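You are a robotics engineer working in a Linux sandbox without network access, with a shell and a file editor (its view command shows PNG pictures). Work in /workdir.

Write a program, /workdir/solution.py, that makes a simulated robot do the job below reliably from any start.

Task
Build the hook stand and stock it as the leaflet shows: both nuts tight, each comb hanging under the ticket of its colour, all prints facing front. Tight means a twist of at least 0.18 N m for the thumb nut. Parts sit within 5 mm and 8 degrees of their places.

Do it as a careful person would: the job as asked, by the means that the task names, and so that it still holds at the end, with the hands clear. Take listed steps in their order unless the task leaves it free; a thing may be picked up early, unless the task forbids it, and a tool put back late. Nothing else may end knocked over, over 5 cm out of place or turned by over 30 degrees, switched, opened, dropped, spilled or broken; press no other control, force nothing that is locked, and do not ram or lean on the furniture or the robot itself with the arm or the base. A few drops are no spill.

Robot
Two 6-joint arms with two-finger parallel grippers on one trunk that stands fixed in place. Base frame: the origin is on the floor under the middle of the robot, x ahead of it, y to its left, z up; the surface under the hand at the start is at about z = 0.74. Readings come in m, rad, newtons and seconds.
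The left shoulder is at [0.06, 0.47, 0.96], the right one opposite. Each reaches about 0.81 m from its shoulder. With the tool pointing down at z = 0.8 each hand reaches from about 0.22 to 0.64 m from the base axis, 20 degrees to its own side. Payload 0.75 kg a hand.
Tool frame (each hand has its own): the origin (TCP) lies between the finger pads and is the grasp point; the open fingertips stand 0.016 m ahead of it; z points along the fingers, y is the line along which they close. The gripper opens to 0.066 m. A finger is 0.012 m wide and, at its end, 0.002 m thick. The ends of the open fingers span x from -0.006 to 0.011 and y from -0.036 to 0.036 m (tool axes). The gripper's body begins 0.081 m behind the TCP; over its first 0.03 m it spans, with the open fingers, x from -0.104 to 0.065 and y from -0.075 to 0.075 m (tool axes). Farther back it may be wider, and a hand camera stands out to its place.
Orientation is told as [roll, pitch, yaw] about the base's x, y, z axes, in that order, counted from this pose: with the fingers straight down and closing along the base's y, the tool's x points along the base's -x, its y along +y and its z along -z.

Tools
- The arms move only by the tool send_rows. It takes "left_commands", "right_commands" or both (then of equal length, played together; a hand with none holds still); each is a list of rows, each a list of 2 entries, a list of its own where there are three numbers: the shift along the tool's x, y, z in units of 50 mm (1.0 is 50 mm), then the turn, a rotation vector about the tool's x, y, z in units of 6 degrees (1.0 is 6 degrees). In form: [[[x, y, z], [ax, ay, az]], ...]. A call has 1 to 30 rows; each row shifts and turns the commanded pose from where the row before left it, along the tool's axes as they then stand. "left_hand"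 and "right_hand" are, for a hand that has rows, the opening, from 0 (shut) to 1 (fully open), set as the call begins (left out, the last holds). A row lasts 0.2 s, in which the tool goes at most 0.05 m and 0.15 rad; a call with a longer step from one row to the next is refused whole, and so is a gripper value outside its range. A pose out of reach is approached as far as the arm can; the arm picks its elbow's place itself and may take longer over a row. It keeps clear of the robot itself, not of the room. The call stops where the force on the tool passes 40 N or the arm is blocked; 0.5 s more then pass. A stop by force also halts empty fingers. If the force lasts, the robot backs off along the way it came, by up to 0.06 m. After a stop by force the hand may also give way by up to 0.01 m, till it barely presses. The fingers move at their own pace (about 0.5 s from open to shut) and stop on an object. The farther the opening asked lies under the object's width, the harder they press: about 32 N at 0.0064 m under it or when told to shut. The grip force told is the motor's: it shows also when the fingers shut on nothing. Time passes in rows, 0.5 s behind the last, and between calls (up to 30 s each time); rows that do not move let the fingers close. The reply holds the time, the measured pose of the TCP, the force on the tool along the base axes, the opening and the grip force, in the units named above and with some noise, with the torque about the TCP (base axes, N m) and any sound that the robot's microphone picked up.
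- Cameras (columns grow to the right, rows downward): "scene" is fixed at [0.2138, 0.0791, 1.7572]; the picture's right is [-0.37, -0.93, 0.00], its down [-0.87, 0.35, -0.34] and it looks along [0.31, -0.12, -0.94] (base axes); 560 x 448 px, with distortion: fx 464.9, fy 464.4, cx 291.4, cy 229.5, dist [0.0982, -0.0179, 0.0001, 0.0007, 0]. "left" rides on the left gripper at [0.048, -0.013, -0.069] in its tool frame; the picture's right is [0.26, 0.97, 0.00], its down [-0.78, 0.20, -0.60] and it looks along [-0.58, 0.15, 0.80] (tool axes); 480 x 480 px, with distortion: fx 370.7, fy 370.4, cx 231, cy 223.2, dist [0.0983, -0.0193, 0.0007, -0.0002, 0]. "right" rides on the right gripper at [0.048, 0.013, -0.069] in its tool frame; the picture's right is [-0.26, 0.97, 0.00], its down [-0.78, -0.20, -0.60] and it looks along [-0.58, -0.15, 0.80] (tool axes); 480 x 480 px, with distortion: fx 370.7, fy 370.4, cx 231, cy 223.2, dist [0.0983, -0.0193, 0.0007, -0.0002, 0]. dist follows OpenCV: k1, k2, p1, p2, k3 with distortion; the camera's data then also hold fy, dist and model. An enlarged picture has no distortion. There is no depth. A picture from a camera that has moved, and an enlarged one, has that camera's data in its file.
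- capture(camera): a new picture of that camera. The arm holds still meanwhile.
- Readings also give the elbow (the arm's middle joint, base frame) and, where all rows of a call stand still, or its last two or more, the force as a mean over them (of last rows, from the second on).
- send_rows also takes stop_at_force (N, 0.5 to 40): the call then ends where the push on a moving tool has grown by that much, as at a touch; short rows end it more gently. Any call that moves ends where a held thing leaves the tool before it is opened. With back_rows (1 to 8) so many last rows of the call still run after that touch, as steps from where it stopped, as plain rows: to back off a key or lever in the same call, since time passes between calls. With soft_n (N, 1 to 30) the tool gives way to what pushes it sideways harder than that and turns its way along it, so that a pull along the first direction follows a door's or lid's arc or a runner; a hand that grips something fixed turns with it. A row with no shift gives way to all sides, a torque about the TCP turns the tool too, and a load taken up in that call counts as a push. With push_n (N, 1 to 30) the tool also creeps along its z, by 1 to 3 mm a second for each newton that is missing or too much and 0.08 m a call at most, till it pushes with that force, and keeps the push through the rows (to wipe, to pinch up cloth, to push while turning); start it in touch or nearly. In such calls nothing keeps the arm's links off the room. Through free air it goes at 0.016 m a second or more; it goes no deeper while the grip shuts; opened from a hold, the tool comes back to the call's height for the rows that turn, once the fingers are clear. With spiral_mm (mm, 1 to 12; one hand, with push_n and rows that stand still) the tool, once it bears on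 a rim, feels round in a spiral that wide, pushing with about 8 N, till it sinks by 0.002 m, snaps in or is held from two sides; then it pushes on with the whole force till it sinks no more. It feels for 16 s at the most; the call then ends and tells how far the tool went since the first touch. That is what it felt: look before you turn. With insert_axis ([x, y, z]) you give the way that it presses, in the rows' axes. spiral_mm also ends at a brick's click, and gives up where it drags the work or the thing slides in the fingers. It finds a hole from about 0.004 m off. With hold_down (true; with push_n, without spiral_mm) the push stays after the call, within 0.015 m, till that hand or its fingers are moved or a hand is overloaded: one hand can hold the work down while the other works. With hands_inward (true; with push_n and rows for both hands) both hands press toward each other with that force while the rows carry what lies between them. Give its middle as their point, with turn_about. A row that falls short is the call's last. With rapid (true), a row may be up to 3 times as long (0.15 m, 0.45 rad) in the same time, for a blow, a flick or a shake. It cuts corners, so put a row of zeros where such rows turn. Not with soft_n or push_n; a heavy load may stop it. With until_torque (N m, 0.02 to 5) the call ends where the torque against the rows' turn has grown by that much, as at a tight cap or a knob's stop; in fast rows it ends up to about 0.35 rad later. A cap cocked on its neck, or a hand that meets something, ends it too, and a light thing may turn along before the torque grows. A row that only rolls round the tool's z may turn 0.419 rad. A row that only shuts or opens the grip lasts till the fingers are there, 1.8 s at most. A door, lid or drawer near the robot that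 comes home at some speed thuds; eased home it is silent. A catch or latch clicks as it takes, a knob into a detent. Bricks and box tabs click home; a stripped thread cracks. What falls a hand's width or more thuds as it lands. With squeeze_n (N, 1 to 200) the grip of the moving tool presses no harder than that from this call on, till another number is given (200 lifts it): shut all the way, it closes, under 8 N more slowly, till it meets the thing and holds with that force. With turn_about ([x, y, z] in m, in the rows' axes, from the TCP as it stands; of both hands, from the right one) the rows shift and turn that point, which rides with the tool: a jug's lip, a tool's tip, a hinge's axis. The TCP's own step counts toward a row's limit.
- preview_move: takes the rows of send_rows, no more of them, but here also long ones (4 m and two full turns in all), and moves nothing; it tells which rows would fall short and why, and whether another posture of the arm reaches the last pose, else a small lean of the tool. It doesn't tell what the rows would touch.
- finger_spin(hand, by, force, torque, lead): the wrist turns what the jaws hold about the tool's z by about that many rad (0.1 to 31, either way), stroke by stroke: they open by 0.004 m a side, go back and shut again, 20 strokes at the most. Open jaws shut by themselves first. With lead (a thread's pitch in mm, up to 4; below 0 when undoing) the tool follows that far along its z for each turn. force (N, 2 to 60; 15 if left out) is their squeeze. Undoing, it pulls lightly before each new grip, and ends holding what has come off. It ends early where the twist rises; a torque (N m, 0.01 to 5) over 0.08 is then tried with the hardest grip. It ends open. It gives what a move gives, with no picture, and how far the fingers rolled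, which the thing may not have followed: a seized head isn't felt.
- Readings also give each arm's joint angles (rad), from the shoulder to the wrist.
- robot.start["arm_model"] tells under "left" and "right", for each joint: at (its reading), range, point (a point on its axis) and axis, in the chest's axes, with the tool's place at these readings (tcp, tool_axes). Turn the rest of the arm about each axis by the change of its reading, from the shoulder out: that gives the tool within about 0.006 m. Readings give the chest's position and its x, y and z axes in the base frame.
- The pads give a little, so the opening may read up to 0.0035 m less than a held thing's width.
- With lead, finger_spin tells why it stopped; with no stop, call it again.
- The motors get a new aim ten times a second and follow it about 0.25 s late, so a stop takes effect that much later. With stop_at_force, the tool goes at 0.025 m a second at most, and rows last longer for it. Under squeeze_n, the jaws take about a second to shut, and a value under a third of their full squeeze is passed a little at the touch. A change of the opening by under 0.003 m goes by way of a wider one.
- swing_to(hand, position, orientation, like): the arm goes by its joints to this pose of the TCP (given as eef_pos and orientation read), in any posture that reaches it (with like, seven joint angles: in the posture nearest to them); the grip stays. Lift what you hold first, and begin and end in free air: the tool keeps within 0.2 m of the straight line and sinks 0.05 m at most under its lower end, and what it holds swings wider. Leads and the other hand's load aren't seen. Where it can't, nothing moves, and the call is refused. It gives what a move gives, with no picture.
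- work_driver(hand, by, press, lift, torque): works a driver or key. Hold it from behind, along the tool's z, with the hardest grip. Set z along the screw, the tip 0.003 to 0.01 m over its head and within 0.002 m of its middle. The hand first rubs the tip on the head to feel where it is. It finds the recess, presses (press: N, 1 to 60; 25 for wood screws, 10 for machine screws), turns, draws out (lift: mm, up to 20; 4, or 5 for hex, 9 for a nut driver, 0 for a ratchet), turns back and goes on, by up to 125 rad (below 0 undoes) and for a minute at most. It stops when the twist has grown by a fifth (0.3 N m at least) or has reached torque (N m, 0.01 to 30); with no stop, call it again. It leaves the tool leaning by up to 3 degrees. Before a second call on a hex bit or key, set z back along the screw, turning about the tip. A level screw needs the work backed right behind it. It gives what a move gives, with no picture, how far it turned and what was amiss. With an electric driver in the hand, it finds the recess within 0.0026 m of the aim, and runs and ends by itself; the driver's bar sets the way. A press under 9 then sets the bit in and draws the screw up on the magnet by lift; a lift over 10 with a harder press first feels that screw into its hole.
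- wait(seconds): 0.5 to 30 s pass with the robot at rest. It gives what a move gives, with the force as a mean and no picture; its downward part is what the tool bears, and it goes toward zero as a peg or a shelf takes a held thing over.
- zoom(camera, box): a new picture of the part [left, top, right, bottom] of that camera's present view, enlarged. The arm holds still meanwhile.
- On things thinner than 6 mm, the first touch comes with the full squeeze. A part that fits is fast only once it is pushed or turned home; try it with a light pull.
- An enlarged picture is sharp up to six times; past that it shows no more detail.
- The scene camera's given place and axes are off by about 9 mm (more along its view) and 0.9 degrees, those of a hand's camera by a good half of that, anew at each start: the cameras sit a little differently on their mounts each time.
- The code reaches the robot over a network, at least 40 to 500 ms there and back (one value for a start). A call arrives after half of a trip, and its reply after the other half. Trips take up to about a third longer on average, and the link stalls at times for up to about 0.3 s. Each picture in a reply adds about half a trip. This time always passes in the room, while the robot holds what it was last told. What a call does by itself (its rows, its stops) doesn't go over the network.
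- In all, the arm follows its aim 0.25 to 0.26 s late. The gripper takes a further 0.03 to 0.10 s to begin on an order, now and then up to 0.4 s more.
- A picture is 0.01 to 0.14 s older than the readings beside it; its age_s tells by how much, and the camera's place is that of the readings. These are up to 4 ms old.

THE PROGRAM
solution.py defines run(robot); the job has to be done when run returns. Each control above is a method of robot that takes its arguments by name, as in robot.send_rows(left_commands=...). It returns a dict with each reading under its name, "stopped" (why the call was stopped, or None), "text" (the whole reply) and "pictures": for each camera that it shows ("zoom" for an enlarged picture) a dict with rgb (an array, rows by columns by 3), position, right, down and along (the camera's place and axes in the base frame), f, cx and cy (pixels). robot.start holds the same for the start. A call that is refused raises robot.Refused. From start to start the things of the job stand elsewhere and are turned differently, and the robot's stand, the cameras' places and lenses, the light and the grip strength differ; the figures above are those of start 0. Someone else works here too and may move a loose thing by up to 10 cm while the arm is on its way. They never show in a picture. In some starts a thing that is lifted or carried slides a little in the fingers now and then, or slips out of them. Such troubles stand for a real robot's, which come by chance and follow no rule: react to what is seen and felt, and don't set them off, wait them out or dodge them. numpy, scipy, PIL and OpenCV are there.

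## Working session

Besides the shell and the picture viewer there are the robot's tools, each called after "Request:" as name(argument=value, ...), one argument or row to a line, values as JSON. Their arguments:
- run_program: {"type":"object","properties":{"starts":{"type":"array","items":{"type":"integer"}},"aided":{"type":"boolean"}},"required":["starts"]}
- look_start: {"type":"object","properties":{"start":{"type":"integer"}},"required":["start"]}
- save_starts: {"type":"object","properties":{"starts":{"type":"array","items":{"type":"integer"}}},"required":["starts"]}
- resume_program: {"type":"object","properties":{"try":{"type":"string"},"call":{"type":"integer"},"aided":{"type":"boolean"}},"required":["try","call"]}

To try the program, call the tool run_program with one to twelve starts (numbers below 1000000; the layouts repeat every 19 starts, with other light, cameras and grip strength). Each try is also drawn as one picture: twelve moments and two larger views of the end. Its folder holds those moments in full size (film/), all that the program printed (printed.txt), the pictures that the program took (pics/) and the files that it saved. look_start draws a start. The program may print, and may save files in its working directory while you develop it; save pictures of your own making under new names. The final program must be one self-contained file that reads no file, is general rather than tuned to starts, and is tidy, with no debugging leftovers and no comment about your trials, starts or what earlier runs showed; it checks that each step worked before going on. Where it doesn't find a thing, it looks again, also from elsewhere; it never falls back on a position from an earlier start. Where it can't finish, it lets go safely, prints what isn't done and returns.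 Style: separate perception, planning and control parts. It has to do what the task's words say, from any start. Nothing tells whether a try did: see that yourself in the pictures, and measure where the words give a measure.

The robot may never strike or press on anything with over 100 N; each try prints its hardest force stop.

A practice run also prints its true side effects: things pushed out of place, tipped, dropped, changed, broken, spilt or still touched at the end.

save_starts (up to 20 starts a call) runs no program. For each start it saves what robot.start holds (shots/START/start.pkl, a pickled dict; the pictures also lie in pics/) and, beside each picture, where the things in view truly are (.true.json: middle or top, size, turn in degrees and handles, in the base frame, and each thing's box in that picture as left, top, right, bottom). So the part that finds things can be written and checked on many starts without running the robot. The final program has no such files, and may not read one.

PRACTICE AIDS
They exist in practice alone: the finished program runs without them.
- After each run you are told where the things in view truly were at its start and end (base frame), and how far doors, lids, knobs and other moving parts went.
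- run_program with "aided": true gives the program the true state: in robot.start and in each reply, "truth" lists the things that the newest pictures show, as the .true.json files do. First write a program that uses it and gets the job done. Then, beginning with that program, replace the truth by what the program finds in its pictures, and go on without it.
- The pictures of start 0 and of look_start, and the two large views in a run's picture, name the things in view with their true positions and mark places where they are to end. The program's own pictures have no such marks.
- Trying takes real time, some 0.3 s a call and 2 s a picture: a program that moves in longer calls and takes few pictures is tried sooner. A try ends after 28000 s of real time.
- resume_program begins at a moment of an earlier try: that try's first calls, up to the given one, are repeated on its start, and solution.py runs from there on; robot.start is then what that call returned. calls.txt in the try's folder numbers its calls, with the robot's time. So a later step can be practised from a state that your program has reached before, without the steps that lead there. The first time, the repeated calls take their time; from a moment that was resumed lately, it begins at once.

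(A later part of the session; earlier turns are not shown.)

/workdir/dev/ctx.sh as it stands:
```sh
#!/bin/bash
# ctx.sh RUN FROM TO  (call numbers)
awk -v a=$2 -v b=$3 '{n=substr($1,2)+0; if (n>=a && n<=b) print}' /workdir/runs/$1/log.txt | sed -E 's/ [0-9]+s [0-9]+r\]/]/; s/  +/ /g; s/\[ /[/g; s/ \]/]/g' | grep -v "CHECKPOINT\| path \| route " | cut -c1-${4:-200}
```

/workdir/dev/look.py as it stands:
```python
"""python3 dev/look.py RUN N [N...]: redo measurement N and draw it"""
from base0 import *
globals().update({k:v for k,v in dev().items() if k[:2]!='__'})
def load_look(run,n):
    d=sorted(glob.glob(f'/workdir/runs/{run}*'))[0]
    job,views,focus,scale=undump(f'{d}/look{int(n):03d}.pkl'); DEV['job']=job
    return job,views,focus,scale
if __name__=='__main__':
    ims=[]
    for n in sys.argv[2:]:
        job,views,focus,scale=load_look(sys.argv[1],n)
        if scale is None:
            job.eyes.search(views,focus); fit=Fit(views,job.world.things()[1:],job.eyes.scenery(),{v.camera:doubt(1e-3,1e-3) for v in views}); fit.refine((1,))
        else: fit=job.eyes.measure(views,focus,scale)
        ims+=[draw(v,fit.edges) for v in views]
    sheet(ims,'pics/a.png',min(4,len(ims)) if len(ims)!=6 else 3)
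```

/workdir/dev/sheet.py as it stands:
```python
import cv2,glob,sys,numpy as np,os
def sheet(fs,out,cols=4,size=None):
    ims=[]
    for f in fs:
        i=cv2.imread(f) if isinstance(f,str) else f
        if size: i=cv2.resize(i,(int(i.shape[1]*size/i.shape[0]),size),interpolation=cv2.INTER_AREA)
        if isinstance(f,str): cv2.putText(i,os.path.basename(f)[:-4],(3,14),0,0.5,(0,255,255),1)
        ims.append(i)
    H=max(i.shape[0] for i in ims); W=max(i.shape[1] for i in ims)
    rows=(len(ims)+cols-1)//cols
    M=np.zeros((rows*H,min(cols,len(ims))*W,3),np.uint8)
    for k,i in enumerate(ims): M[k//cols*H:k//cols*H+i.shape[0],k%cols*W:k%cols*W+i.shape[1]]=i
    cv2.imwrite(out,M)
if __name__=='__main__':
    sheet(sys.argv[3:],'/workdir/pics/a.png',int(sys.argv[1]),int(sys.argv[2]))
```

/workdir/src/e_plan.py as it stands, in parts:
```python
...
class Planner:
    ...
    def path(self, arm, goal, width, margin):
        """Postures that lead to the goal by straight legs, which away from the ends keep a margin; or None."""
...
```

View /workdir/pics/a.png

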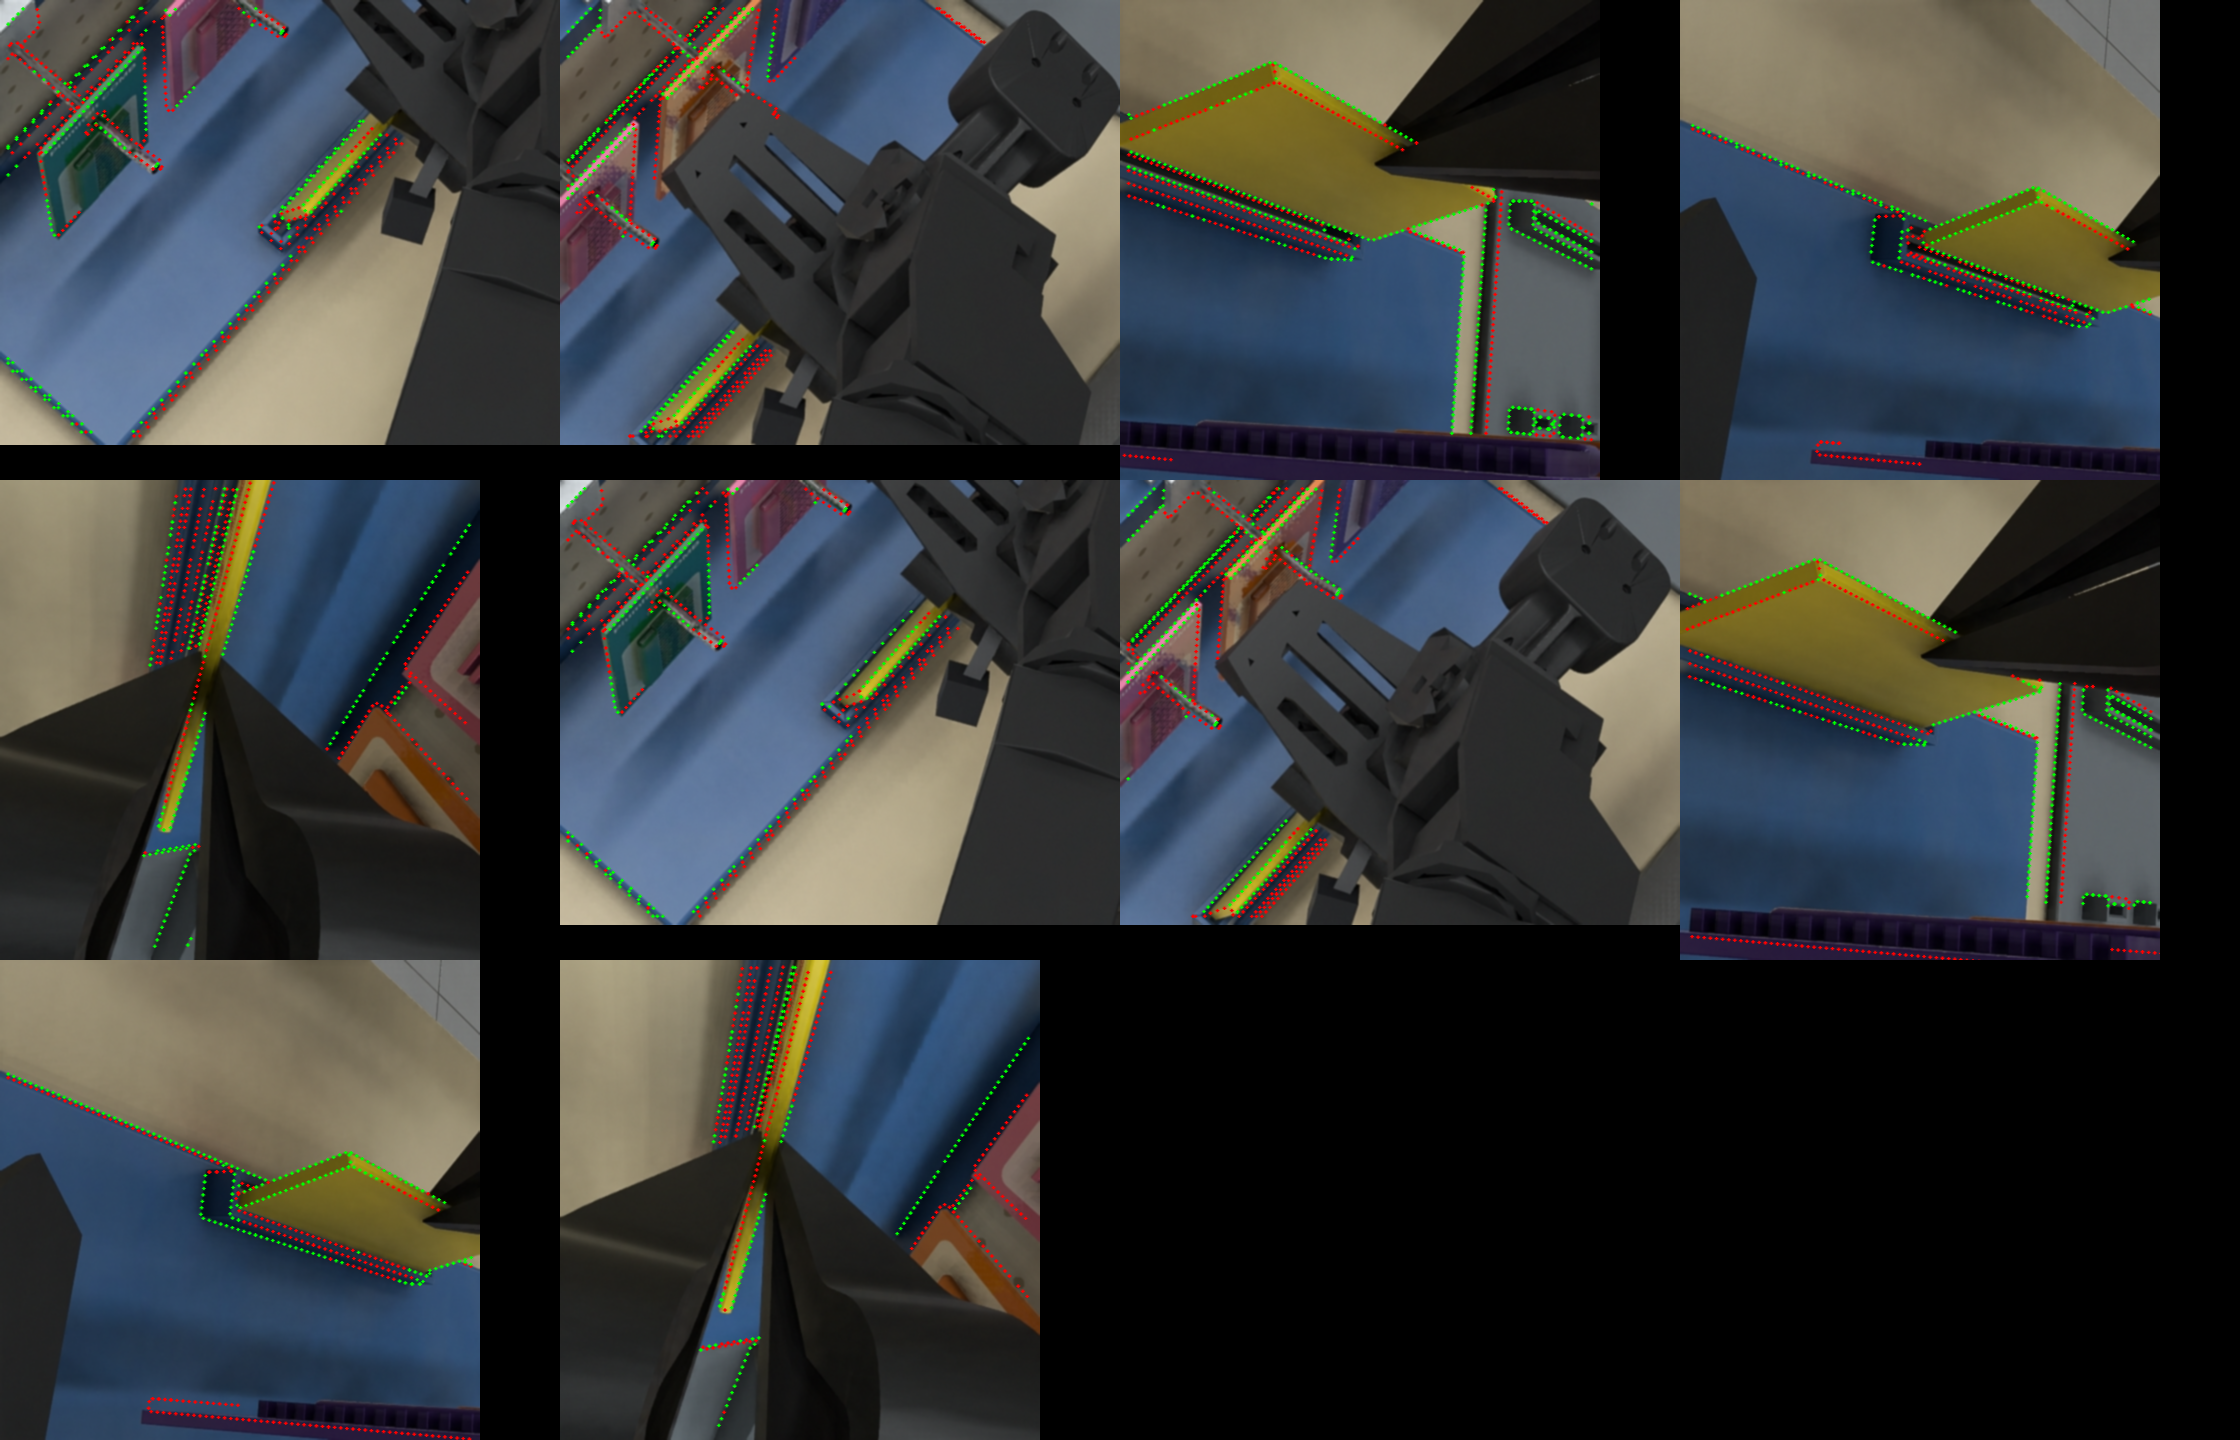

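```bash
cd /workdir; ls runs/049_start118/pics | sed -n '370,380p'; rm -f pics/a.png; P=runs/049_start118/pics; python3 dev/sheet.py 3 640 $P/373_*.png $P/374_*.png $P/389_*.png $P/390_*.png $P/429_*.png $P/430_*.png
```

```text
1370_zoom.png
1371_left.json
1371_left.png
1374_zoom.json
1374_zoom.png
1375_zoom.json
1375_zoom.png
1376_zoom.json
1376_zoom.png
1377_zoom.json
1377_zoom.png[ WARN:0@0.020] global loadsave.cpp:275 findDecoder imread_('runs/049_start118/pics/373_*.png'): can't open/read file: check file path/integrity
Traceback (most recent call last):
  File "/workdir/dev/sheet.py", line 15, in <module>
    sheet(sys.argv[3:],'/workdir/pics/a.png',int(sys.argv[1]),int(sys.argv[2]))
    ~~~~~^^^^^^^^^^^^^^^^^^^^^^^^^^^^^^^^^^^^^^^^^^^^^^^^^^^^^^^^^^^^^^^^^^^^^^
  File "/workdir/dev/sheet.py", line 6, in sheet
    if size: i=cv2.resize(i,(int(i.shape[1]*size/i.shape[0]),size),interpolation=cv2.INTER_AREA)
                                 ^^^^^^^
AttributeError: 'NoneType' object has no attribute 'shape'
```

View /workdir/pics/a.png

```text
The path /workdir/pics/a.png does not exist. Please provide a valid path.
```

```bash
cd /workdir; rm -f pics/a.png; P=runs/049_start118/pics; ls $P | grep png | grep -E "^(123[7-9]|124[0-2]|127[0-5]|137[5-9])"; python3 dev/sheet.py 3 640 $P/1240_*.png $P/1241_*.png $P/1273_*.png $P/1274_*.png $P/1378_*.png $P/1379_*.png
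```

```text
1237_right.png
1238_left.png
1375_zoom.png
1376_zoom.png
1377_zoom.png
1378_right.png
1379_left.png[ WARN:0@0.010] global loadsave.cpp:275 findDecoder imread_('runs/049_start118/pics/1240_*.png'): can't open/read file: check file path/integrity
Traceback (most recent call last):
  File "/workdir/dev/sheet.py", line 15, in <module>
    sheet(sys.argv[3:],'/workdir/pics/a.png',int(sys.argv[1]),int(sys.argv[2]))
    ~~~~~^^^^^^^^^^^^^^^^^^^^^^^^^^^^^^^^^^^^^^^^^^^^^^^^^^^^^^^^^^^^^^^^^^^^^^
  File "/workdir/dev/sheet.py", line 6, in sheet
    if size: i=cv2.resize(i,(int(i.shape[1]*size/i.shape[0]),size),interpolation=cv2.INTER_AREA)
                                 ^^^^^^^
AttributeError: 'NoneType' object has no attribute 'shape'
```

View /workdir/pics/a.png

```text
The path /workdir/pics/a.png does not exist. Please provide a valid path.
```

```bash
cd /workdir; cat > dev/pic.py <<'E'
"""python3 dev/pic.py RUN COLS HEIGHT N...: the N-th pictures of a run (as named in log.txt)"""
import sys,glob,os
from sheet import sheet
d=sorted(glob.glob(f'/workdir/runs/{sys.argv[1]}*'))[0]
files=sorted((f for f in glob.glob(d+"/pics/*.png") if "/000_" not in f), key=lambda f:int(os.path.basename(f).split("_")[0]))
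sheet([files[int(n)] for n in sys.argv[4:]],'/workdir/pics/a.png',int(sys.argv[2]),int(sys.argv[3]))
E
rm -f pics/a.png; python3 dev/pic.py 049_start118 3 640 372 373 388 389 428 429
```

```text
(no output)
```

View /workdir/pics/a.png

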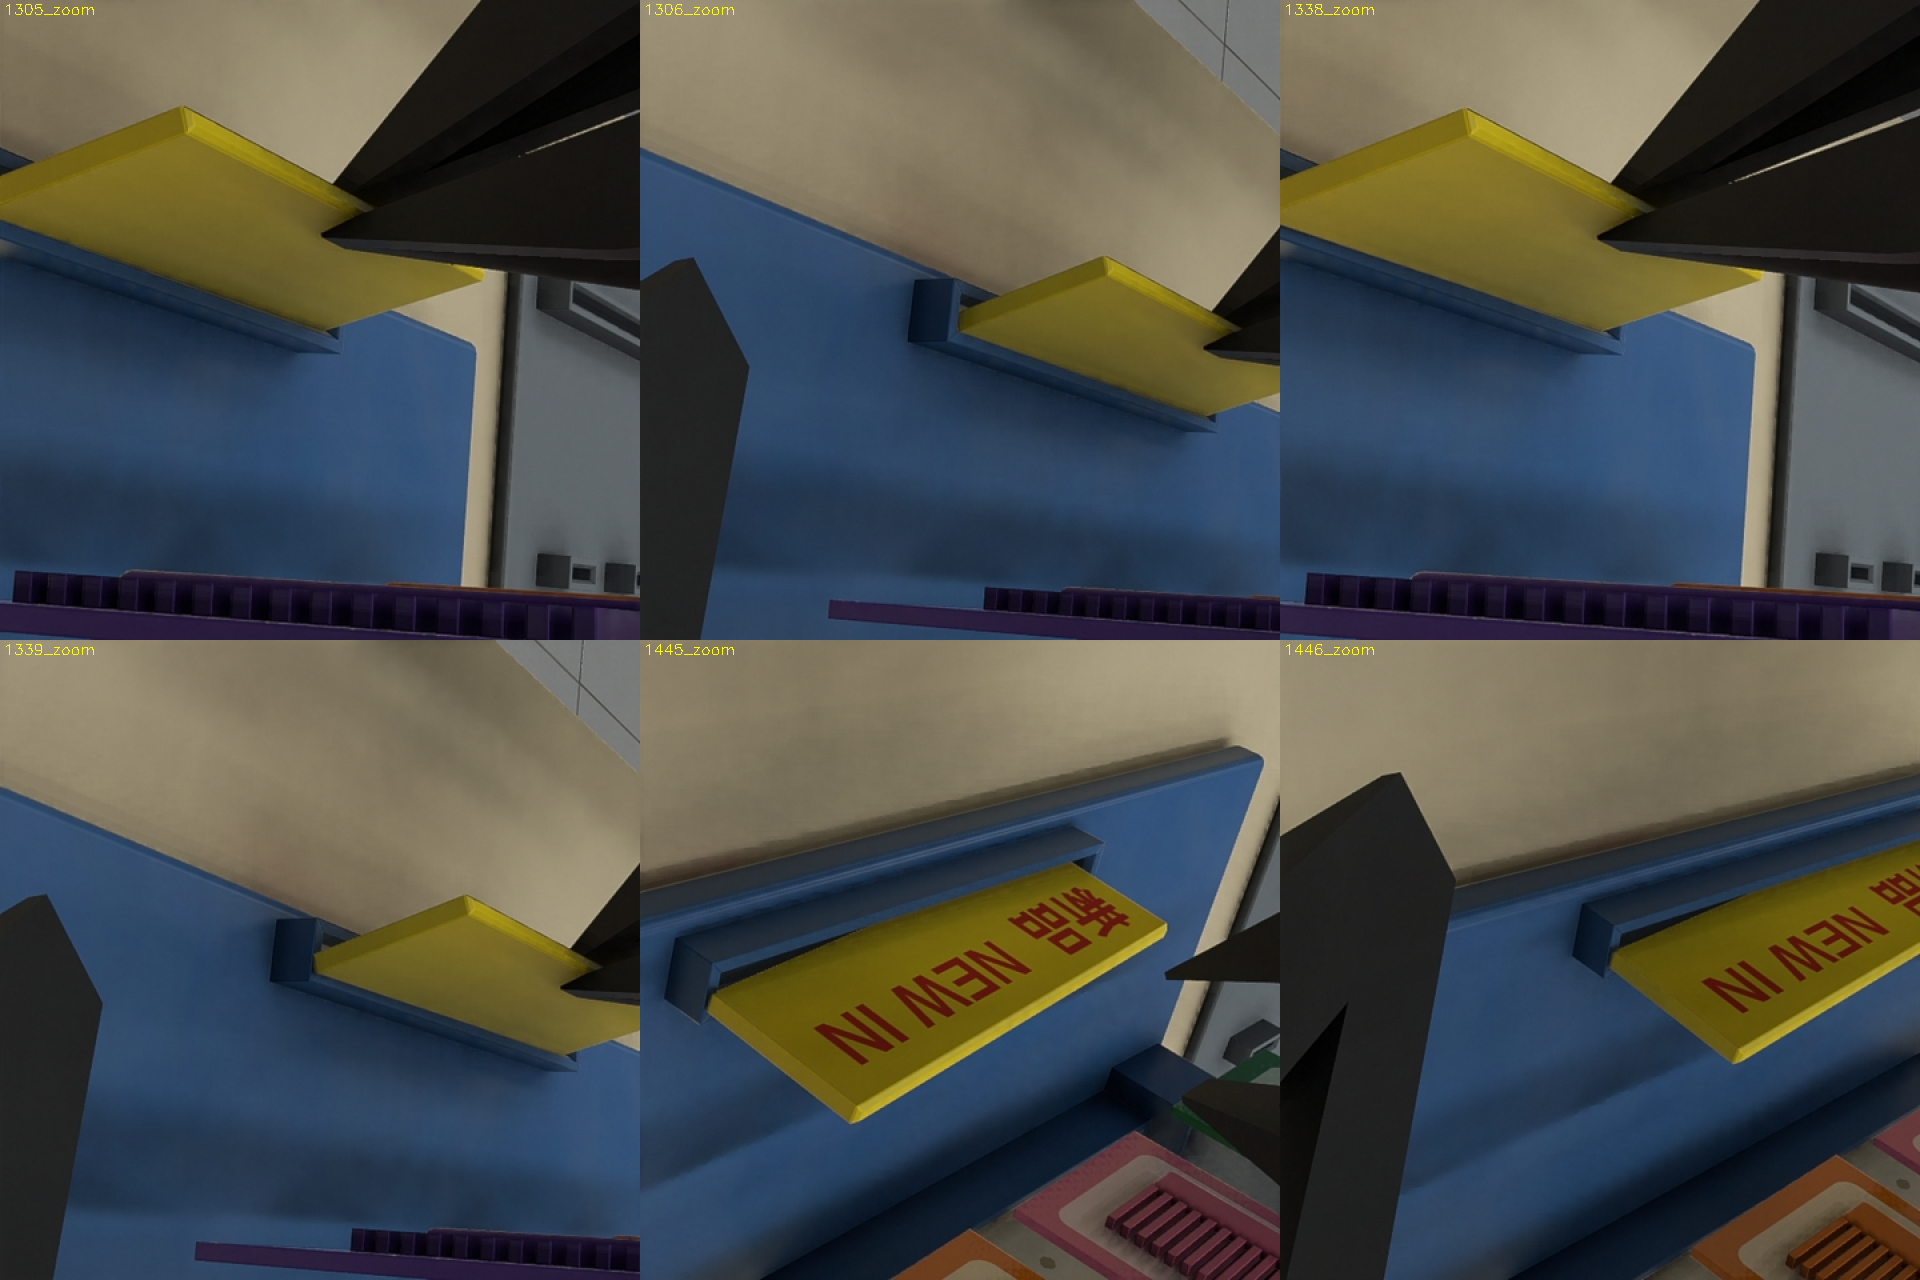

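```bash
cd /workdir; for r in $(grep -l "CARRY sign" runs/04*/log.txt runs/03*/log.txt); do echo "== $r"; awk '/CARRY sign/{f=1} f' $r | sed -E 's/ [0-9]+s [0-9]+r\]/]/; s/  +/ /g; s/\[ /[/g; s/ \]/]/g' | grep -E "CARRY|done;|width 22|watch:| s -?[0-6]\.[0-9] off" | sed -E 's/step err.*F \[[-0-9. ]* ([-0-9.]*)\]/Fz \1/; s/spread.*//; s/cost.*z \[/z [/' | cut -c1-90 | head -14 | tr '\n' '|' ; echo; done
```

```text
== runs/044_start109/log.txt
[1330] CARRY sign left z [-0. 0. -10.] [3. 0. -9.5] xz 0.0 strain 0.08 0.00|[1352] watch: s 33.8 off [1.3 -2.1 1.8 2.1 -2.1 -0.1] turn 1.4 |[1362] watch: s 7.8 off [1.9 3.3 0. 1.6 3.3 0.1] turn 0.3 |[1372] Fz 3.2 s 3.8 off [-0.3 0. 0.5 0.2 0. -0.5]|[1373] Fz 8.2 s 3.8 off [1.1 -0.4 0.5 1. -0.4 -0.3]|[1374] Fz 12.1 s 1.3 off [1.5 0.7 0.1 2.2 0.7 -0.3]|[1375] Fz 15. s 0.8 off [1.7 0.9 0.1 2.6 0.9 -0.2]|[1377] width 22.0 -> 21.9 force 0.1|[1382] width 22.0 -> 21.9 force 0.0|[1388] done; misfit [6.4 17.1] True|
== runs/045_start112/log.txt
[1153] CARRY sign left z [0. 0. -10.] [3. -0.1 -9.5] xz 0.0 strain 0.00 0.00|[1177] watch: s 34.5 off [-1.2 -2.1 0.9 -0.4 -2.1 -1.5] turn 1.5 |[1187] watch: s 6.5 off [2.9 5.2 0.4 3.3 5.2 -0.5] turn 0.9 |[1193] Fz 2.7 s 5.3 off [0.7 0.5 0. 0.3 0.5 0.2]|[1194] Fz 4.6 s 3.3 off [0.5 1.1 0.1 0.2 1.1 -0.1]|[1195] Fz 6.2 s 3.0 off [0.9 0.5 -0.3 0.5 0.5 0.1]|[1196] Fz 12. s 1.3 off [2. 0.7 -0.2 1.5 0.7 0.2]|[1197] Fz 8.3 s 0.8 off [1.9 0.9 -0.2 1.7 0.9 0.3]|[1199] width 22.0 -> 22.0 force 0.1|[1204] width 22.0 -> 21.9 force 0.1|[1209] done; misfit [7.2 21.1] True|
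== runs/045_start120/log.txt
[1243] CARRY sign left z [0. -0. -10.] [3. -0. -9.5] xz -0.0 strain 0.05 0.00|[1266] watch: s 34.5 off [-0.6 -4.1 -0.3 -0.9 -4.1 -0.5] turn 0.5 |[1275] watch: s 9.3 off [0.9 -1.9 0. 0.5 -1.9 -0.2] turn 0.2 |[1279] Fz 8.4 s 6.0 off [0.9 -1.3 -0.3 0.1 -1.3 0.5]|[1280] Fz 5.6 s 6.0 off [0.9 -1.4 -0.2 0.6 -1.4 0.2]|[1281] Fz 9.6 s 5.0 off [0.7 -2.1 -0.3 0.2 -2.1 0.5]|[1282] Fz 7.9 s 5.0 off [0.7 -2.2 -0.3 0.2 -2.2 0.5]|[1283] Fz 10.9 s 4.3 off [0.9 -2.8 -0.5 0.1 -2.8 0.5]|[1284] Fz 13.8 s 0.5 off [1. -4.1 -1. 0.6 -4.1 1.1]|[1285] Fz 14.4 s 0.3 off [1. -4.4 -1.3 0.8 -4.4 1.1]|[1287] width 22.0 -> 21.7 force 0.1|[1292] width 22.0 -> 21.7 force 0.1|[1296] done; misfit [6.8 21.2] True|
== runs/045_start137/log.txt
[1169] CARRY sign left z [0. 0. -10.] [3. -0. -9.5] xz 0.0 strain 0.16 0.00|[1190] watch: s 30.5 off [0.5 1.5 -0.3 0.3 1.5 0.4] turn 0.6 |[1199] watch: s 7.8 off [-1.4 4.8 0.9 -0.9 4.9 -1.] turn 1.2 |[1200] Fz 2.2 s 6.0 off [-0.2 1.6 0.4 0.4 1.6 -0.4]|[1207] Fz 2.8 s 3.8 off [0.2 0.4 0.4 0.3 0.4 -0.6]|[1208] Fz 6.9 s 2.5 off [0.4 -0.1 0.5 0.7 -0.1 -0.3]|[1209] Fz 9.1 s 2.5 off [0.5 -0.5 0.2 1. -0.5 -0.3]|[1210] Fz 10.3 s 1.0 off [0.6 -1.6 -0.2 1.6 -1.6 0.]|[1211] Fz 10.1 s 0.3 off [-0.1 -1.9 -0.3 1.7 -1.9 0.3]|[1213] width 22.0 -> 21.8 force 0.0|[1218] width 22.0 -> 21.9 force 0.1|[1223] width 22.0 -> 21.8 force 0.0|[1231] width 22.0 -> 21.9 force 0.6|[1236] width 22.0 -> 21.8 force 0.0|
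== runs/046_start137/log.txt
[150] CARRY sign left z [0. 1.7 -9.8] [2.9 1.7 -9.4] xz 0.2 strain 0.00 0.00|[170] watch: s 33.0 off [1.4 -3.8 1.3 0.9 -3.8 0.2] turn 1.7 |[179] watch: s 9.8 off [-1. -0.8 0.1 -0.3 -0.8 -0.] turn 1.7 |[188] Fz 3.5 s 6.0 off [-0. 0.5 -0.2 -0. 0.5 0.1]|[189] Fz 6.5 s 4.8 off [0.7 -0.4 -0.3 0.7 -0.4 0.6]|[190] Fz 6.2 s 4.5 off [1.3 -1.5 -0.6 1.1 -1.5 0.8]|[191] Fz 12.5 s 3.8 off [2. -2.3 -0.9 1.8 -2.3 0.9]|[192] Fz 15.7 s 3.8 off [2. -2.7 -1.1 1.8 -2.7 0.9]|[197] watch: s 3.8 off [0.3 -2.5 0. 0.6 -2.5 0.2] turn 0.5 |[204] watch: s 17.8 off [0.8 2.2 0.6 1.6 2.2 0.4] turn 0.7 |[211] watch: s 7.8 off [-1.1 0.3 -0.1 -1.5 0.3 0.3] turn 0.3 |[213] Fz 4.2 s 4.5 off [0.4 -0. -0.1 -0.1 0. 0.2]|[214] Fz 8. s 4.3 off [0.5 0.1 -0. -0.1 0.1 0.2]|[215] Fz 13.8 s 3.8 off [1. -0.2 -0.2 0.5 -0.2 0.3]|
== runs/046_start28/log.txt
[204] CARRY sign left z [-0. 1.7 -9.8] [2.9 1.7 -9.4] xz 0.2 strain 0.00 0.00|[225] watch: s 31.5 off [0.3 6.4 1.6 1.1 6.5 -0.8] turn 1.3 |[235] watch: s 6.3 off [-1.7 2.2 0.8 -2.2 2.2 -0.7] turn 3.3 |[240] Fz 2.4 s 5.0 off [-0.7 1.6 0.3 -0.9 1.6 -0.4]|[241] Fz 3.8 s 3.5 off [0.3 -0.9 0.1 0.4 -0.9 -0.3]|[242] Fz 8.2 s 3.5 off [0.5 -1.1 0.2 0.5 -1.1 -0.2]|[243] Fz 13.8 s 3.0 off [0.8 -1.7 0.2 0.7 -1.7 -0.1]|[244] Fz 18.5 s 2.8 off [0.6 -2.5 -0.2 0.7 -2.5 0.]|[246] width 22.0 -> 21.9 force 0.0|[251] width 22.0 -> 21.9 force 0.1|[260] width 22.0 -> 21.9 force 0.0|[265] width 22.0 -> 22.0 force 0.5|[279] width 22.0 -> 21.9 force 0.1|[284] width 22.0 -> 22.2 force 1.8|
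== runs/047_start106/log.txt
[1140] CARRY sign left z [-0. 0. -10.] [3. -0. -9.5] xz 0.0 strain 0.00 0.00|[1162] watch: s 30.5 off [-0.8 1.3 1. 0. 1.4 -1.3] turn 1.4 |[1171] watch: s 9.5 off [-0.3 -0.7 0.6 -0.2 -0.7 -0.6] turn 0.7 |[1173] Fz 2.3 s 6.8 off [-0. 1.4 -0.1 0.5 1.4 -0.]|[1174] Fz 2. s 4.0 off [0.4 -1.2 -0.1 1. -1.2 0.]|[1175] Fz 6.1 s 3.5 off [0.4 -1.5 0. 1. -1.5 0.1]|[1176] Fz 12.2 s 3.5 off [0.8 -1.7 -0. 1.4 -1.7 0.1]|[1177] Fz 18.3 s 3.8 off [0.9 -1.9 -0.1 1.7 -1.9 0.]|[1182] watch: s 3.8 off [2.3 -1.5 -1.5 1.4 -1.5 1.6] turn 1.9 |[1189] watch: s 19.0 off [0. -0.1 1.4 1.4 -0.1 -0.7] turn 1.2 |[1196] watch: s 10.5 off [1.2 0.7 0.2 0.8 0.7 -0.2] turn 0.4 |[1200] Fz 2.3 s 4.3 off [0.1 -0.5 0.1 0. -0.5 -0.4]|[1201] Fz 6.9 s 3.8 off [0.7 -0.9 0.1 0.7 -0.9 -0.2]|[1202] Fz 8.3 s 0.3 off [1.2 -0.3 0.3 0.5 -0.3 -0.4]|
== runs/047_start108/log.txt
[1442] CARRY sign left z [-0. 0. -10.] [3. -0.1 -9.5] xz -0.0 strain 0.00 0.00|[1464] watch: s 32.8 off [-0.4 0.5 0.6 0.2 0.5 -1.] turn 0.9 |[1473] watch: s 10.3 off [1.7 -6.1 -1.3 1.5 -6.1 1.4] turn 1.6 |[1477] Fz 3.2 s 6.8 off [0.9 0.1 -0.1 1.5 0.1 -0.]|[1478] Fz 5.5 s 5.0 off [0. 0.2 0.1 0.5 0.2 0.1]|[1479] Fz 6.9 s 5.0 off [0.1 0.1 -0.1 0.4 0.1 -0.1]|[1480] Fz 10.6 s 3.8 off [0.8 -0.7 -0.2 1.2 -0.7 0.4]|[1481] Fz 8.4 s 3.0 off [1.4 -1.3 -0.5 1.5 -1.3 0.3]|[1482] Fz 10.9 s 2.5 off [2.1 -2.9 -0.8 2. -2.9 0.6]|[1483] Fz 12.5 s -1.5 off [2.8 -3.6 -0.9 2.8 -3.6 0.9]|[1484] Fz 12.5 s -2.0 off [3. -3.9 -0.9 3. -3.9 1.1]|[1486] width 22.0 -> 22.2 force 0.0|[1491] width 22.0 -> 22.2 force 0.0|[1495] done; misfit [6.2 17.6] True|
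== runs/047_start116/log.txt
[1105] CARRY sign left z [0. -1.7 -9.8] [3. -1.7 -9.4] xz -0.2 strain 0.00 0.00|[1128] watch: s 31.3 off [-4. -3.4 -1.1 -3.7 -3.4 -3.2] turn 1.1 |[1137] watch: s 11.3 off [1.4 -2.1 -0.1 1.5 -2.1 0.1] turn 0.3 |[1146] Fz 4.4 s 6.5 off [-0.1 -0.9 -0.3 -0.2 -0.9 0.4]|[1147] Fz 5.6 s 6.3 off [-0.3 -0.9 -0.3 -0.4 -0.9 0.5]|[1148] Fz 6. s 3.3 off [0.1 -1.3 -0.4 -0. -1.3 0.4]|[1149] Fz 7.2 s 1.8 off [0.4 -1.8 -0.4 0.6 -1.8 0.5]|[1150] Fz 8.7 s 0.8 off [0.7 -2.3 -0.7 0.7 -2.3 0.7]|[1151] Fz 10.1 s 0.5 off [0.7 -2.5 -0.7 0.8 -2.5 0.6]|[1153] width 22.0 -> 21.9 force 0.1|[1158] width 22.0 -> 21.9 force 0.1|[1162] done; misfit [7.4 22.9] True|
== runs/049_start113/log.txt
[1162] CARRY sign left z [-0. 0. -10.] [3. -0. -9.5] xz 0.0 strain 0.00 0.00|[1184] watch: s 28.5 off [-2.5 -0.8 -0.5 -0.9 -0.8 -1.3] turn 1.1 |[1193] watch: s 11.0 off [1. -2. 0.4 1. -2. -0.5] turn 0.8 |[1203] Fz 3. s 6.8 off [0.9 -1.2 -0.3 0.8 -1.2 0.4]|[1204] Fz 5.2 s 5.3 off [0.5 -2.2 -0.9 0.4 -2.2 0.8]|[1205] Fz 2.2 s 3.8 off [0.2 -2.3 -0.4 0.3 -2.3 0.4]|[1206] Fz 4.8 s 1.5 off [0.6 -2.2 -0.2 0.8 -2.2 0.3]|[1207] Fz 8.1 s 0.8 off [0.9 -2.3 -0.2 1.1 -2.3 0.4]|[1209] width 22.0 -> 21.7 force 0.0|[1214] width 22.0 -> 21.7 force 0.1|[1218] done; misfit [7.3 22.3] True|
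== runs/049_start118/log.txt
[1197] CARRY sign left z [0. -0. -10.] [3. -0. -9.6] xz -0.0 strain 0.18 0.00|[1219] watch: s 28.8 off [-0.8 -0.3 1.4 -0.4 -0.3 -2.3] turn 2.1 |[1229] watch: s 11.3 off [-0.3 -2.1 -0.3 -0.3 -2.1 0.1] turn 1.1 |[1232] Fz 4. s 6.3 off [0.1 1.4 0.2 -0.3 1.4 -0.2]|[1233] Fz 4.5 s 4.3 off [0.2 0.5 -0.1 -0.1 0.5 -0.1]|[1234] Fz 10.5 s 4.0 off [0.3 0.4 -0.1 0.3 0.4 0.1]|[1235] Fz 16.4 s 3.8 off [0.5 0.3 -0. 0.5 0.3 0.2]|[1236] Fz 20.9 s 3.8 off [0.6 0.1 -0.2 0.7 0.1 0.2]|[1242] watch: s 3.3 off [0.6 0.1 -0.7 1. 0.1 0.9] turn 0.9 |[1250] watch: s 19.3 off [0.9 0.2 0.6 0.7 0.3 0.1] turn 0.5 |[1258] watch: s 8.5 off [0.1 0.3 0.1 -0.7 0.3 -0.3] turn 0.4 |[1260] Fz -6.4 s 6.5 off [0.7 0.2 0.2 0.8 0.2 -0.2]|[1266] Fz 4.3 s 5.3 off [0.1 0.8 -0.2 0.3 0.8 -0.]|[1267] Fz 8. s 4.5 off [0.8 0.7 0. 1.2 0.7 -0.1]|
== runs/049_start129/log.txt
[1345] CARRY sign left z [-0. -1.7 -9.8] [3. -1.9 -9.4] xz -0.2 strain 0.00 0.00|[1369] watch: s 31.0 off [-1.6 1. -0.3 -3.4 1.1 -2.6] turn 1.4 |[1378] watch: s 10.3 off [1.1 -0.4 -0.1 -0.1 -0.3 -0.] turn 0.6 |[1387] Fz 3.6 s 6.8 off [0.5 0.2 -0.2 0.4 0.2 0.1]|[1388] Fz 2.3 s 4.0 off [0.4 -0.3 -0.1 0.2 -0.3 0.3]|[1389] Fz 5.2 s 2.0 off [0.2 -0.1 -0.1 -0. -0.1 0.1]|[1390] Fz 7.2 s 1.8 off [0.4 -0.5 -0.2 0.1 -0.5 0.1]|[1391] Fz 10.4 s 0.0 off [0.7 -1. -0.3 0.1 -0.9 0.1]|[1392] Fz 10.8 s -0.5 off [0.8 -1. -0.1 0.2 -0.9 0.3]|[1394] width 22.0 -> 21.7 force 0.1|[1399] width 22.0 -> 22.2 force 1.1|[1403] done; misfit [7.6 23.4] True|
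== runs/031_start26/log.txt
[1316] CARRY sign left z [-0. 0. -10.] [3. -0. -9.5] xz 0.0 strain 0.00 0.00|[1339] watch: s 33.3 off [0.8 -1.3 -1. 0.1 -1.3 1.5] turn 1.3 |[1348] watch: s 9.8 off [2.9 -0.5 -0.5 1.2 -0.4 0.8] turn 1.0 |[1356] Fz 3.3 s 6.0 off [-1.1 0.9 0.5 -1. 0.9 -0.4]|[1357] Fz 4.2 s 4.3 off [0.2 0.1 0.2 0.1 0.1 -0.3]|[1358] Fz 8.8 s 3.3 off [1.4 0.2 0.1 1.2 0.2 0.]|[1359] Fz 10.5 s 2.0 off [1.8 0.7 -0. 1.6 0.7 0.1]|[1360] Fz 13.3 s 1.0 off [1.4 1.2 -0.2 1.9 1.2 -0.]|[1362] width 22.0 -> 22.0 force 0.0|[1366] done; misfit [4.7 11.5] True|[1386] CARRY purple comb right z [0.2 0.2 -10.] [0.3 -0.1 -10.] xz 0.0 strain 0.00 0.00|[1392] CARRY purple comb right z [0.2 0.2 -10.] [0.3 -0.1 -10.] xz -0.0 strain 0.00 0.00|[1398] CARRY purple comb right z [0.1 3.5 -9.3] [0.3 3.3 -9.4] xz -0.4 strain 0.00 0.00|[1421] watch: s 59.5 off [-1.8 4.7 -1.3] turn 3.8 |
== runs/031_start27/log.txt
[1187] CARRY sign left z [0. 0. -10.] [3. -0. -9.5] xz 0.0 strain 0.06 0.00|[1209] watch: s 37.0 off [0.9 -3.1 1.8 3.3 -3.1 0.3] turn 1.4 |[1219] watch: s 11.5 off [1.4 -1.5 -0.1 1. -1.5 0.1] turn 0.4 |[1235] Fz 1.9 s 6.0 off [-1.1 1.8 0.5 -1.4 1.8 -0.6]|[1236] Fz 3.4 s 2.8 off [-1.1 0.6 0.2 -0.5 0.6 -0.3]|[1237] Fz 5.4 s 1.3 off [-0.5 -0. 0.1 0.3 -0. 0.1]|[1238] Fz 11.5 s 0.5 off [-0.1 -0.2 0. 0.6 -0.2 0.1]|[1240] width 22.0 -> 22.0 force 0.0|[1244] done; misfit [6.2 17.1] True|
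== runs/031_start31/log.txt
[1295] CARRY sign left z [-0. 0. -10.] [3. 0. -9.5] xz 0.0 strain 0.00 0.00|[1319] watch: s 33.3 off [0.7 -1.7 0.4 0.9 -1.7 0.7] turn 0.2 |[1328] watch: s 10.5 off [-0. 1.7 1.9 1.2 1.7 -2.] turn 2.1 |[1329] Fz -4.2 s 5.0 off [-1.8 0.7 0.6 -2.5 0.7 -0.6]|[1336] Fz 5.5 s 5.5 off [-0. 0.6 -0.3 0.3 0.7 0.2]|[1337] Fz 5.5 s 2.5 off [-0.4 0.4 -0.2 -0.2 0.4 0.]|[1338] Fz 8.3 s 1.8 off [-0.2 -0.1 -0.3 0.1 -0.1 0.4]|[1339] Fz 8.8 s 0.5 off [0. -0.6 -0.3 0. -0.6 0.4]|[1340] Fz 13.1 s 0.0 off [0.2 -0.9 -0.4 0.2 -0.9 0.6]|[1342] width 22.0 -> 21.8 force 0.0|[1346] done; misfit [4.5 11.8] True|
== runs/035_start22/log.txt
[1396] CARRY sign left z [-0. -0. -10.] [3. -0.1 -9.5] xz 0.0 strain 0.00 0.95|[1420] watch: s 29.5 off [-2.6 2.2 -0.6 -2.4 2.2 -2.3] turn 1.3 |[1430] watch: s 11.3 off [-1.1 -1.8 0.1 -1.4 -1.8 -0.2] turn 0.8 |[1433] Fz 2.5 s 5.3 off [0.1 0. 0.4 -0.4 0. -0.2]|[1434] Fz 4.9 s 3.0 off [0.2 -0.6 0.2 -0.1 -0.6 -0.3]|[1435] Fz 3.9 s 1.0 off [0.5 -0.9 0.1 0.3 -0.8 -0.3]|[1436] Fz 5.7 s 0.5 off [0.7 -0.9 0.2 0.5 -0.8 -0.2]|[1438] width 22.0 -> 21.8 force 0.1|[1443] done; misfit [5.6 14.3] True|[1461] CARRY pink comb right z [0.2 1.4 -9.9] [0.2 1.8 -9.8] xz -0.1 strain 0.00 0.00|[1485] watch: s 57.8 off [-0.1 -0.7 -4.5] turn 2.5 |[1492] watch: s 41.5 off [0. 0.1 0.3] turn 1.4 |[1499] Fz -2.4 s 2.0 off [-0.3 -0.3 -0.2]|[1504] done; misfit [0.7 1.4] True|
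== runs/035_start28/log.txt
[1092] CARRY sign left z [0. 0. -10.] [3. -0. -9.5] xz 0.0 strain 0.21 0.00|[1115] watch: s 31.3 off [1. -2.7 0.9 1.9 -2.7 0.5] turn 1.0 |[1125] watch: s 5.0 off [2.9 3.5 -0.5 2.3 3.5 0.6] turn 0.7 |[1136] Fz 3. s 5.0 off [-0. -0.5 -0.4 0. -0.5 0.1]|[1137] Fz 4.6 s 1.5 off [0.7 -0.2 -0.5 0.9 -0.2 0.5]|[1138] Fz 6.4 s -0.7 off [2. 1.1 -0.3 2.3 1.1 0.4]|[1139] Fz 6. s -1.2 off [2.3 1.2 -0.2 2.4 1.2 0.3]|[1141] width 22.0 -> 21.9 force 0.0|[1146] done; misfit [11.9 5.6] False|[1191] CARRY sign right z [2.6 -1.8 -9.5] [2.9 -1.7 -9.4] xz 0.2 strain 0.27 0.25|[1211] watch: s 37.0 off [2.2 1.8 6.8 4.7 1.8 5.] turn 1.5 |[1221] watch: s 10.5 off [0. -2.3 -2.8 1.3 -2.1 2.8] turn 2.9 |[1224] Fz 4.2 s 6.3 off [-0.4 -0.7 0. -0.1 -0.7 0.2]|[1225] Fz 7. s 6.3 off [-0.2 -0.2 -0.2 0.1 -0.2 0.]|
```

```bash
cd /workdir; dev/ctx.sh 047_start108 1450 1486 330 | grep -v truth | sed -E 's/lag \[[^]]*\]//' ; dev/ctx.sh 045_start112 1160 1190 330 | grep -v truth | sed -E 's/lag \[[^]]*\]//'
```

```text
[1450] step err [0.4 -0.3 -0.1] 0.2d  F [2.7 -1.8 5.] 
[1451] step err [0.3 -0.5 0.1] 0.2d  F [1.4 -1.5 5.4] 
[1452] step err [-0.2 -0.3 0.6] 0.2d  F [2.6 -0.5 5.3] 
[1453] width 0.0 -> 2.6 force 28.2
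[1456] lookout [50.9 -289. 68.8] 2.6s
[1464] look181 x1.0 433_zoom:0.47/390 434_zoom:0.31/360 435_zoom:0.74/533 436_right:0.54/467 437_left:0.60/269 | sign:0.64/222 base:0.58/1063 | left hand [-0.2 -0.2 -0.4 -0. -0.3 0.1]; right hand [-1. -1.2 -1.2 -0.1 -0. 0.1]; sign [0.7 -0.7 -0.7 0.4 0.3 0.]; base [-0.8 0.9 0. -0.1 0.1 0.1] 4.3s
[1464] watch: s 32.8 off [-0.4 0.5 0.6 0.2 0.5 -1.] turn 0.9 spread [1.5 6.1 2.5 1.6 1.9 1.]
[1465] step err [-0.4 1. -0.2] 0.5d  F [1. -3.2 3.9] s 26.5 off [-0.7 1.1 0. -0.1 1.1 -0.7]
[1466] step err [-0.1 0.7 -0.4] 0.2d  F [-3.1 2.8 3.1] s 19.3 off [-0.3 0.9 -0.1 -0.3 0.9 -0.5]
[1467] step err [1.8 -1. -0.1] 0.4d  F [-6.3 11.4 2.7] s 13.8 off [1.7 -0.8 0.8 0.8 -0.8 0.9]
[1468] step err [-0.2 -0.5 -0.7] 0.6d  F [0.6 -4.1 3.7] s 11.3 off [0.4 -0.5 -0.2 -0.7 -0.4 0.1]
[1469] step err [-0.1 -0.6 -0.1] 0.2d  F [-4.2 13.6 2.] s 9.8 off [-0.2 -0.7 -0.1 -0.1 -0.7 0.2]
[1473] look182 x1.0 438_zoom:0.49/372 439_zoom:0.32/353 440_zoom:0.64/549 441_left:0.55/288 | sign:0.63/204 base:0.51/775 | left hand [1.9 -1.7 -1.3 -0. -0. 0.1]; right hand [0. 0.5 -0.1 -0. 0. 0.]; sign [-3.5 0.4 -1.3 -0.8 -1.1 -0.2]; base [-0.1 0. 0. -0. 0. -0.] 3.0s
[1473] watch: s 10.3 off [1.7 -6.1 -1.3 1.5 -6.1 1.4] turn 1.6 spread [1.9 5.7 4.3 2.6 2.1 1.]
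[1474] step err [0.1 -0.9 -0.5] 0.2d  F [-3.8 7.2 -0.1] s 8.8 off [0. -0.9 -0.2 0.2 -0.9 0.1]
[1475] step err [0.3 -0.5 1.] 0.2d  F [2.2 -6.3 1.1] s 8.8 off [0.1 -0.6 -0.1 0.5 -0.6 0.1]
[1476] step err [0.2 -0.4 0.8] 0.2d  F [2.8 -7.5 0.9] s 8.5 off [0.1 -0.5 -0.1 0.5 -0.5 0.1]
[1477] step err [1.1 0.2 1.2] 0.4d  F [1.3 -1.3 3.2] s 6.8 off [0.9 0.1 -0.1 1.5 0.1 -0.]
[1478] step err [0. 0.1 1.3] 0.5d  F [1.5 -3.6 5.5] s 5.0 off [0. 0.2 0.1 0.5 0.2 0.1]
[1479] step err [0.2 0.1 2.9] 0.4d  F [-2.8 7.6 6.9] s 5.0 off [0.1 0.1 -0.1 0.4 0.1 -0.1]
[1480] step err [1. -0.8 4.9] 0.7d  F [0.9 -3.3 10.6] s 3.8 off [0.8 -0.7 -0.2 1.2 -0.7 0.4]
[1481] step err [0.4 -0.5 2.1] 0.2d  F [-1.8 0.9 8.4] s 3.0 off [1.4 -1.3 -0.5 1.5 -1.3 0.3]
[1482] step err [0.5 -1.4 5.4] 0.4d  F [-1.2 -1.7 10.9] s 2.5 off [2.1 -2.9 -0.8 2. -2.9 0.6]
[1483] step err [0.7 -0.6 5.1] 0.2d  F [-2.2 1.9 12.5] s -1.5 off [2.8 -3.6 -0.9 2.8 -3.6 0.9]
[1484] step err [0.1 -0.2 2.6] 0.2d  F [-3.8 3.4 12.5] s -2.0 off [3. -3.9 -0.9 3. -3.9 1.1]
[1486] width 22.0 -> 22.2 force 0.0
[1160] step err [1.2 -0.4 0.1] 0.2d  F [3.5 -1.4 3.9] 
[1161] look143 x1.0 347_left:0.67/475 | sign:0.68/113 | left hand [0.6 -0.1 0.2 0.1 -0.1 -0.]; sign [0.1 -0.1 0. -0.4 -0.2 -0.2]; base [0.3 -0.8 0.1 0.1 0. 0.1] 0.6s
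[1162] step err [0.5 -0.4 -0.1] 0.4d  F [2.4 -1.4 4.7] 
[1163] step err [-0.4 -0.2 0.2] 0.3d  F [2.8 -1.2 4.9] 
[1164] step err [-0.4 -0.5 0.] 0.2d  F [-0.7 0. 4.6] 
[1165] width 0.0 -> 2.8 force 25.5
[1169] lookout [-129.9 -225. 156.4] 4.1s
[1177] look144 x1.0 348_zoom:0.45/489 349_zoom:0.46/461 350_zoom:0.74/649 351_zoom:0.73/431 352_right:0.74/746 353_left:0.58/245 | sign:0.80/459 base:0.63/1402 | left hand [0.4 -0.6 -0.3 -0. -0.2 0.]; right hand [1.1 -1.2 -1. 0.2 -0.2 -0.]; sign [-1.3 -0. -1.6 -0.9 0.7 -0.2]; base [-1. 1.6 -0.1 0.1 0.1 -0.1] 4.8s
[1177] watch: s 34.5 off [-1.2 -2.1 0.9 -0.4 -2.1 -1.5] turn 1.5 spread [1.4 1.7 2.2 1.2 1.2 0.8]
[1178] step err [-0.5 -0.6 0.4] 0.1d  F [6.1 -16.4 -4.] s 27.0 off [-0.2 -0.6 0. -0.2 -0.6 -0.2]
[1179] step err [0.9 0.1 -0.4] 0.3d  F [-6. 14.2 2.4] s 18.8 off [0.6 -0. 0.1 0.4 -0. 0.3]
[1180] step err [0.6 -0.8 0.4] 0.5d  F [-4. 9.8 2.2] s 15.0 off [0.9 -0.8 -0.1 0.7 -0.8 0.7]
[1181] step err [0.1 0.8 -1.4] 0.3d  F [-5.1 14.7 0.7] s 10.5 off [0.3 0.6 0.3 0.1 0.6 -0.1]
[1182] step err [-0. 0.8 -0.6] 0.4d  F [-5. 14. 2.4] s 9.3 off [0.2 0.9 0.3 -0.1 0.9 -0.1]
[1187] look145 x1.0 354_zoom:0.41/380 355_zoom:0.42/441 356_zoom:0.53/475 357_zoom:0.53/424 358_left:0.53/279 | sign:0.69/338 base:0.47/1088 | left hand [1.7 1.4 -1.7 -0. -0. 0.1]; right hand [1.5 0.5 -1.2 0.1 0. 0.1]; sign [2.5 0.1 1.5 0.5 0.2 -0.2]; base [-0.1 -0.2 -0.1 -0. -0. 0.] 3.5s
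[1187] watch: s 6.5 off [2.9 5.2 0.4 3.3 5.2 -0.5] turn 0.9 spread [1.9 4.5 3.3 1.4 1.6 0.9]
[1188] step err [-0.5 1.1 -1.5] 0.6d  F [-0.7 3.2 -7.4] s 19.3 off [-0.7 1.1 0. -1.3 1.1 -1.]
[1189] step err [1.4 0.4 0.6] 0.2d  F [-2.6 6.2 3.8] s 14.8 off [1.5 0.4 0.7 1.1 0.4 0.7]
[1190] step err [0.1 0.2 -1.1] 0.2d  F [-3.2 6. 2.5] s 10.8 off [0.3 0.2 0.1 -0.1 0.2 -0.]
```

```bash
cd /workdir; rm -f pics/a.png; python3 dev/look.py 045_start112 144 145 2>&1 | tail -2 | cut -c1-400
```

```text
[0 0s 5r]  look1 x1.0 348_zoom:0.45/489 349_zoom:0.46/461 350_zoom:0.74/649 351_zoom:0.73/431 352_right:0.74/746 353_left:0.58/245 | sign:0.80/459 base:0.63/1402 | left hand [ 0.4  -0.56 -0.3  -0.04 -0.15  0.03]; right hand [ 1.1  -1.17 -0.95  0.17 -0.18 -0.03]; sign [-1.3  -0.04 -1.6  -0.86  0.72 -0.2 ]; base [-1.04  1.56 -0.15  0.07  0.13 -0.1 ] 5.2s
[0 0s 9r]  look2 x1.0 354_zoom:0.41/380 355_zoom:0.42/441 356_zoom:0.53/475 357_zoom:0.53/424 358_left:0.53/279 | sign:0.69/338 base:0.47/1088 | left hand [ 1.73  1.45 -1.69 -0.02 -0.04  0.06]; right hand [ 1.48  0.49 -1.17  0.07  0.04  0.08]; sign [ 2.54  0.15  1.54  0.5   0.18 -0.17]; base [-0.11 -0.16 -0.07 -0.04 -0.02  0.01] 3.6s
```

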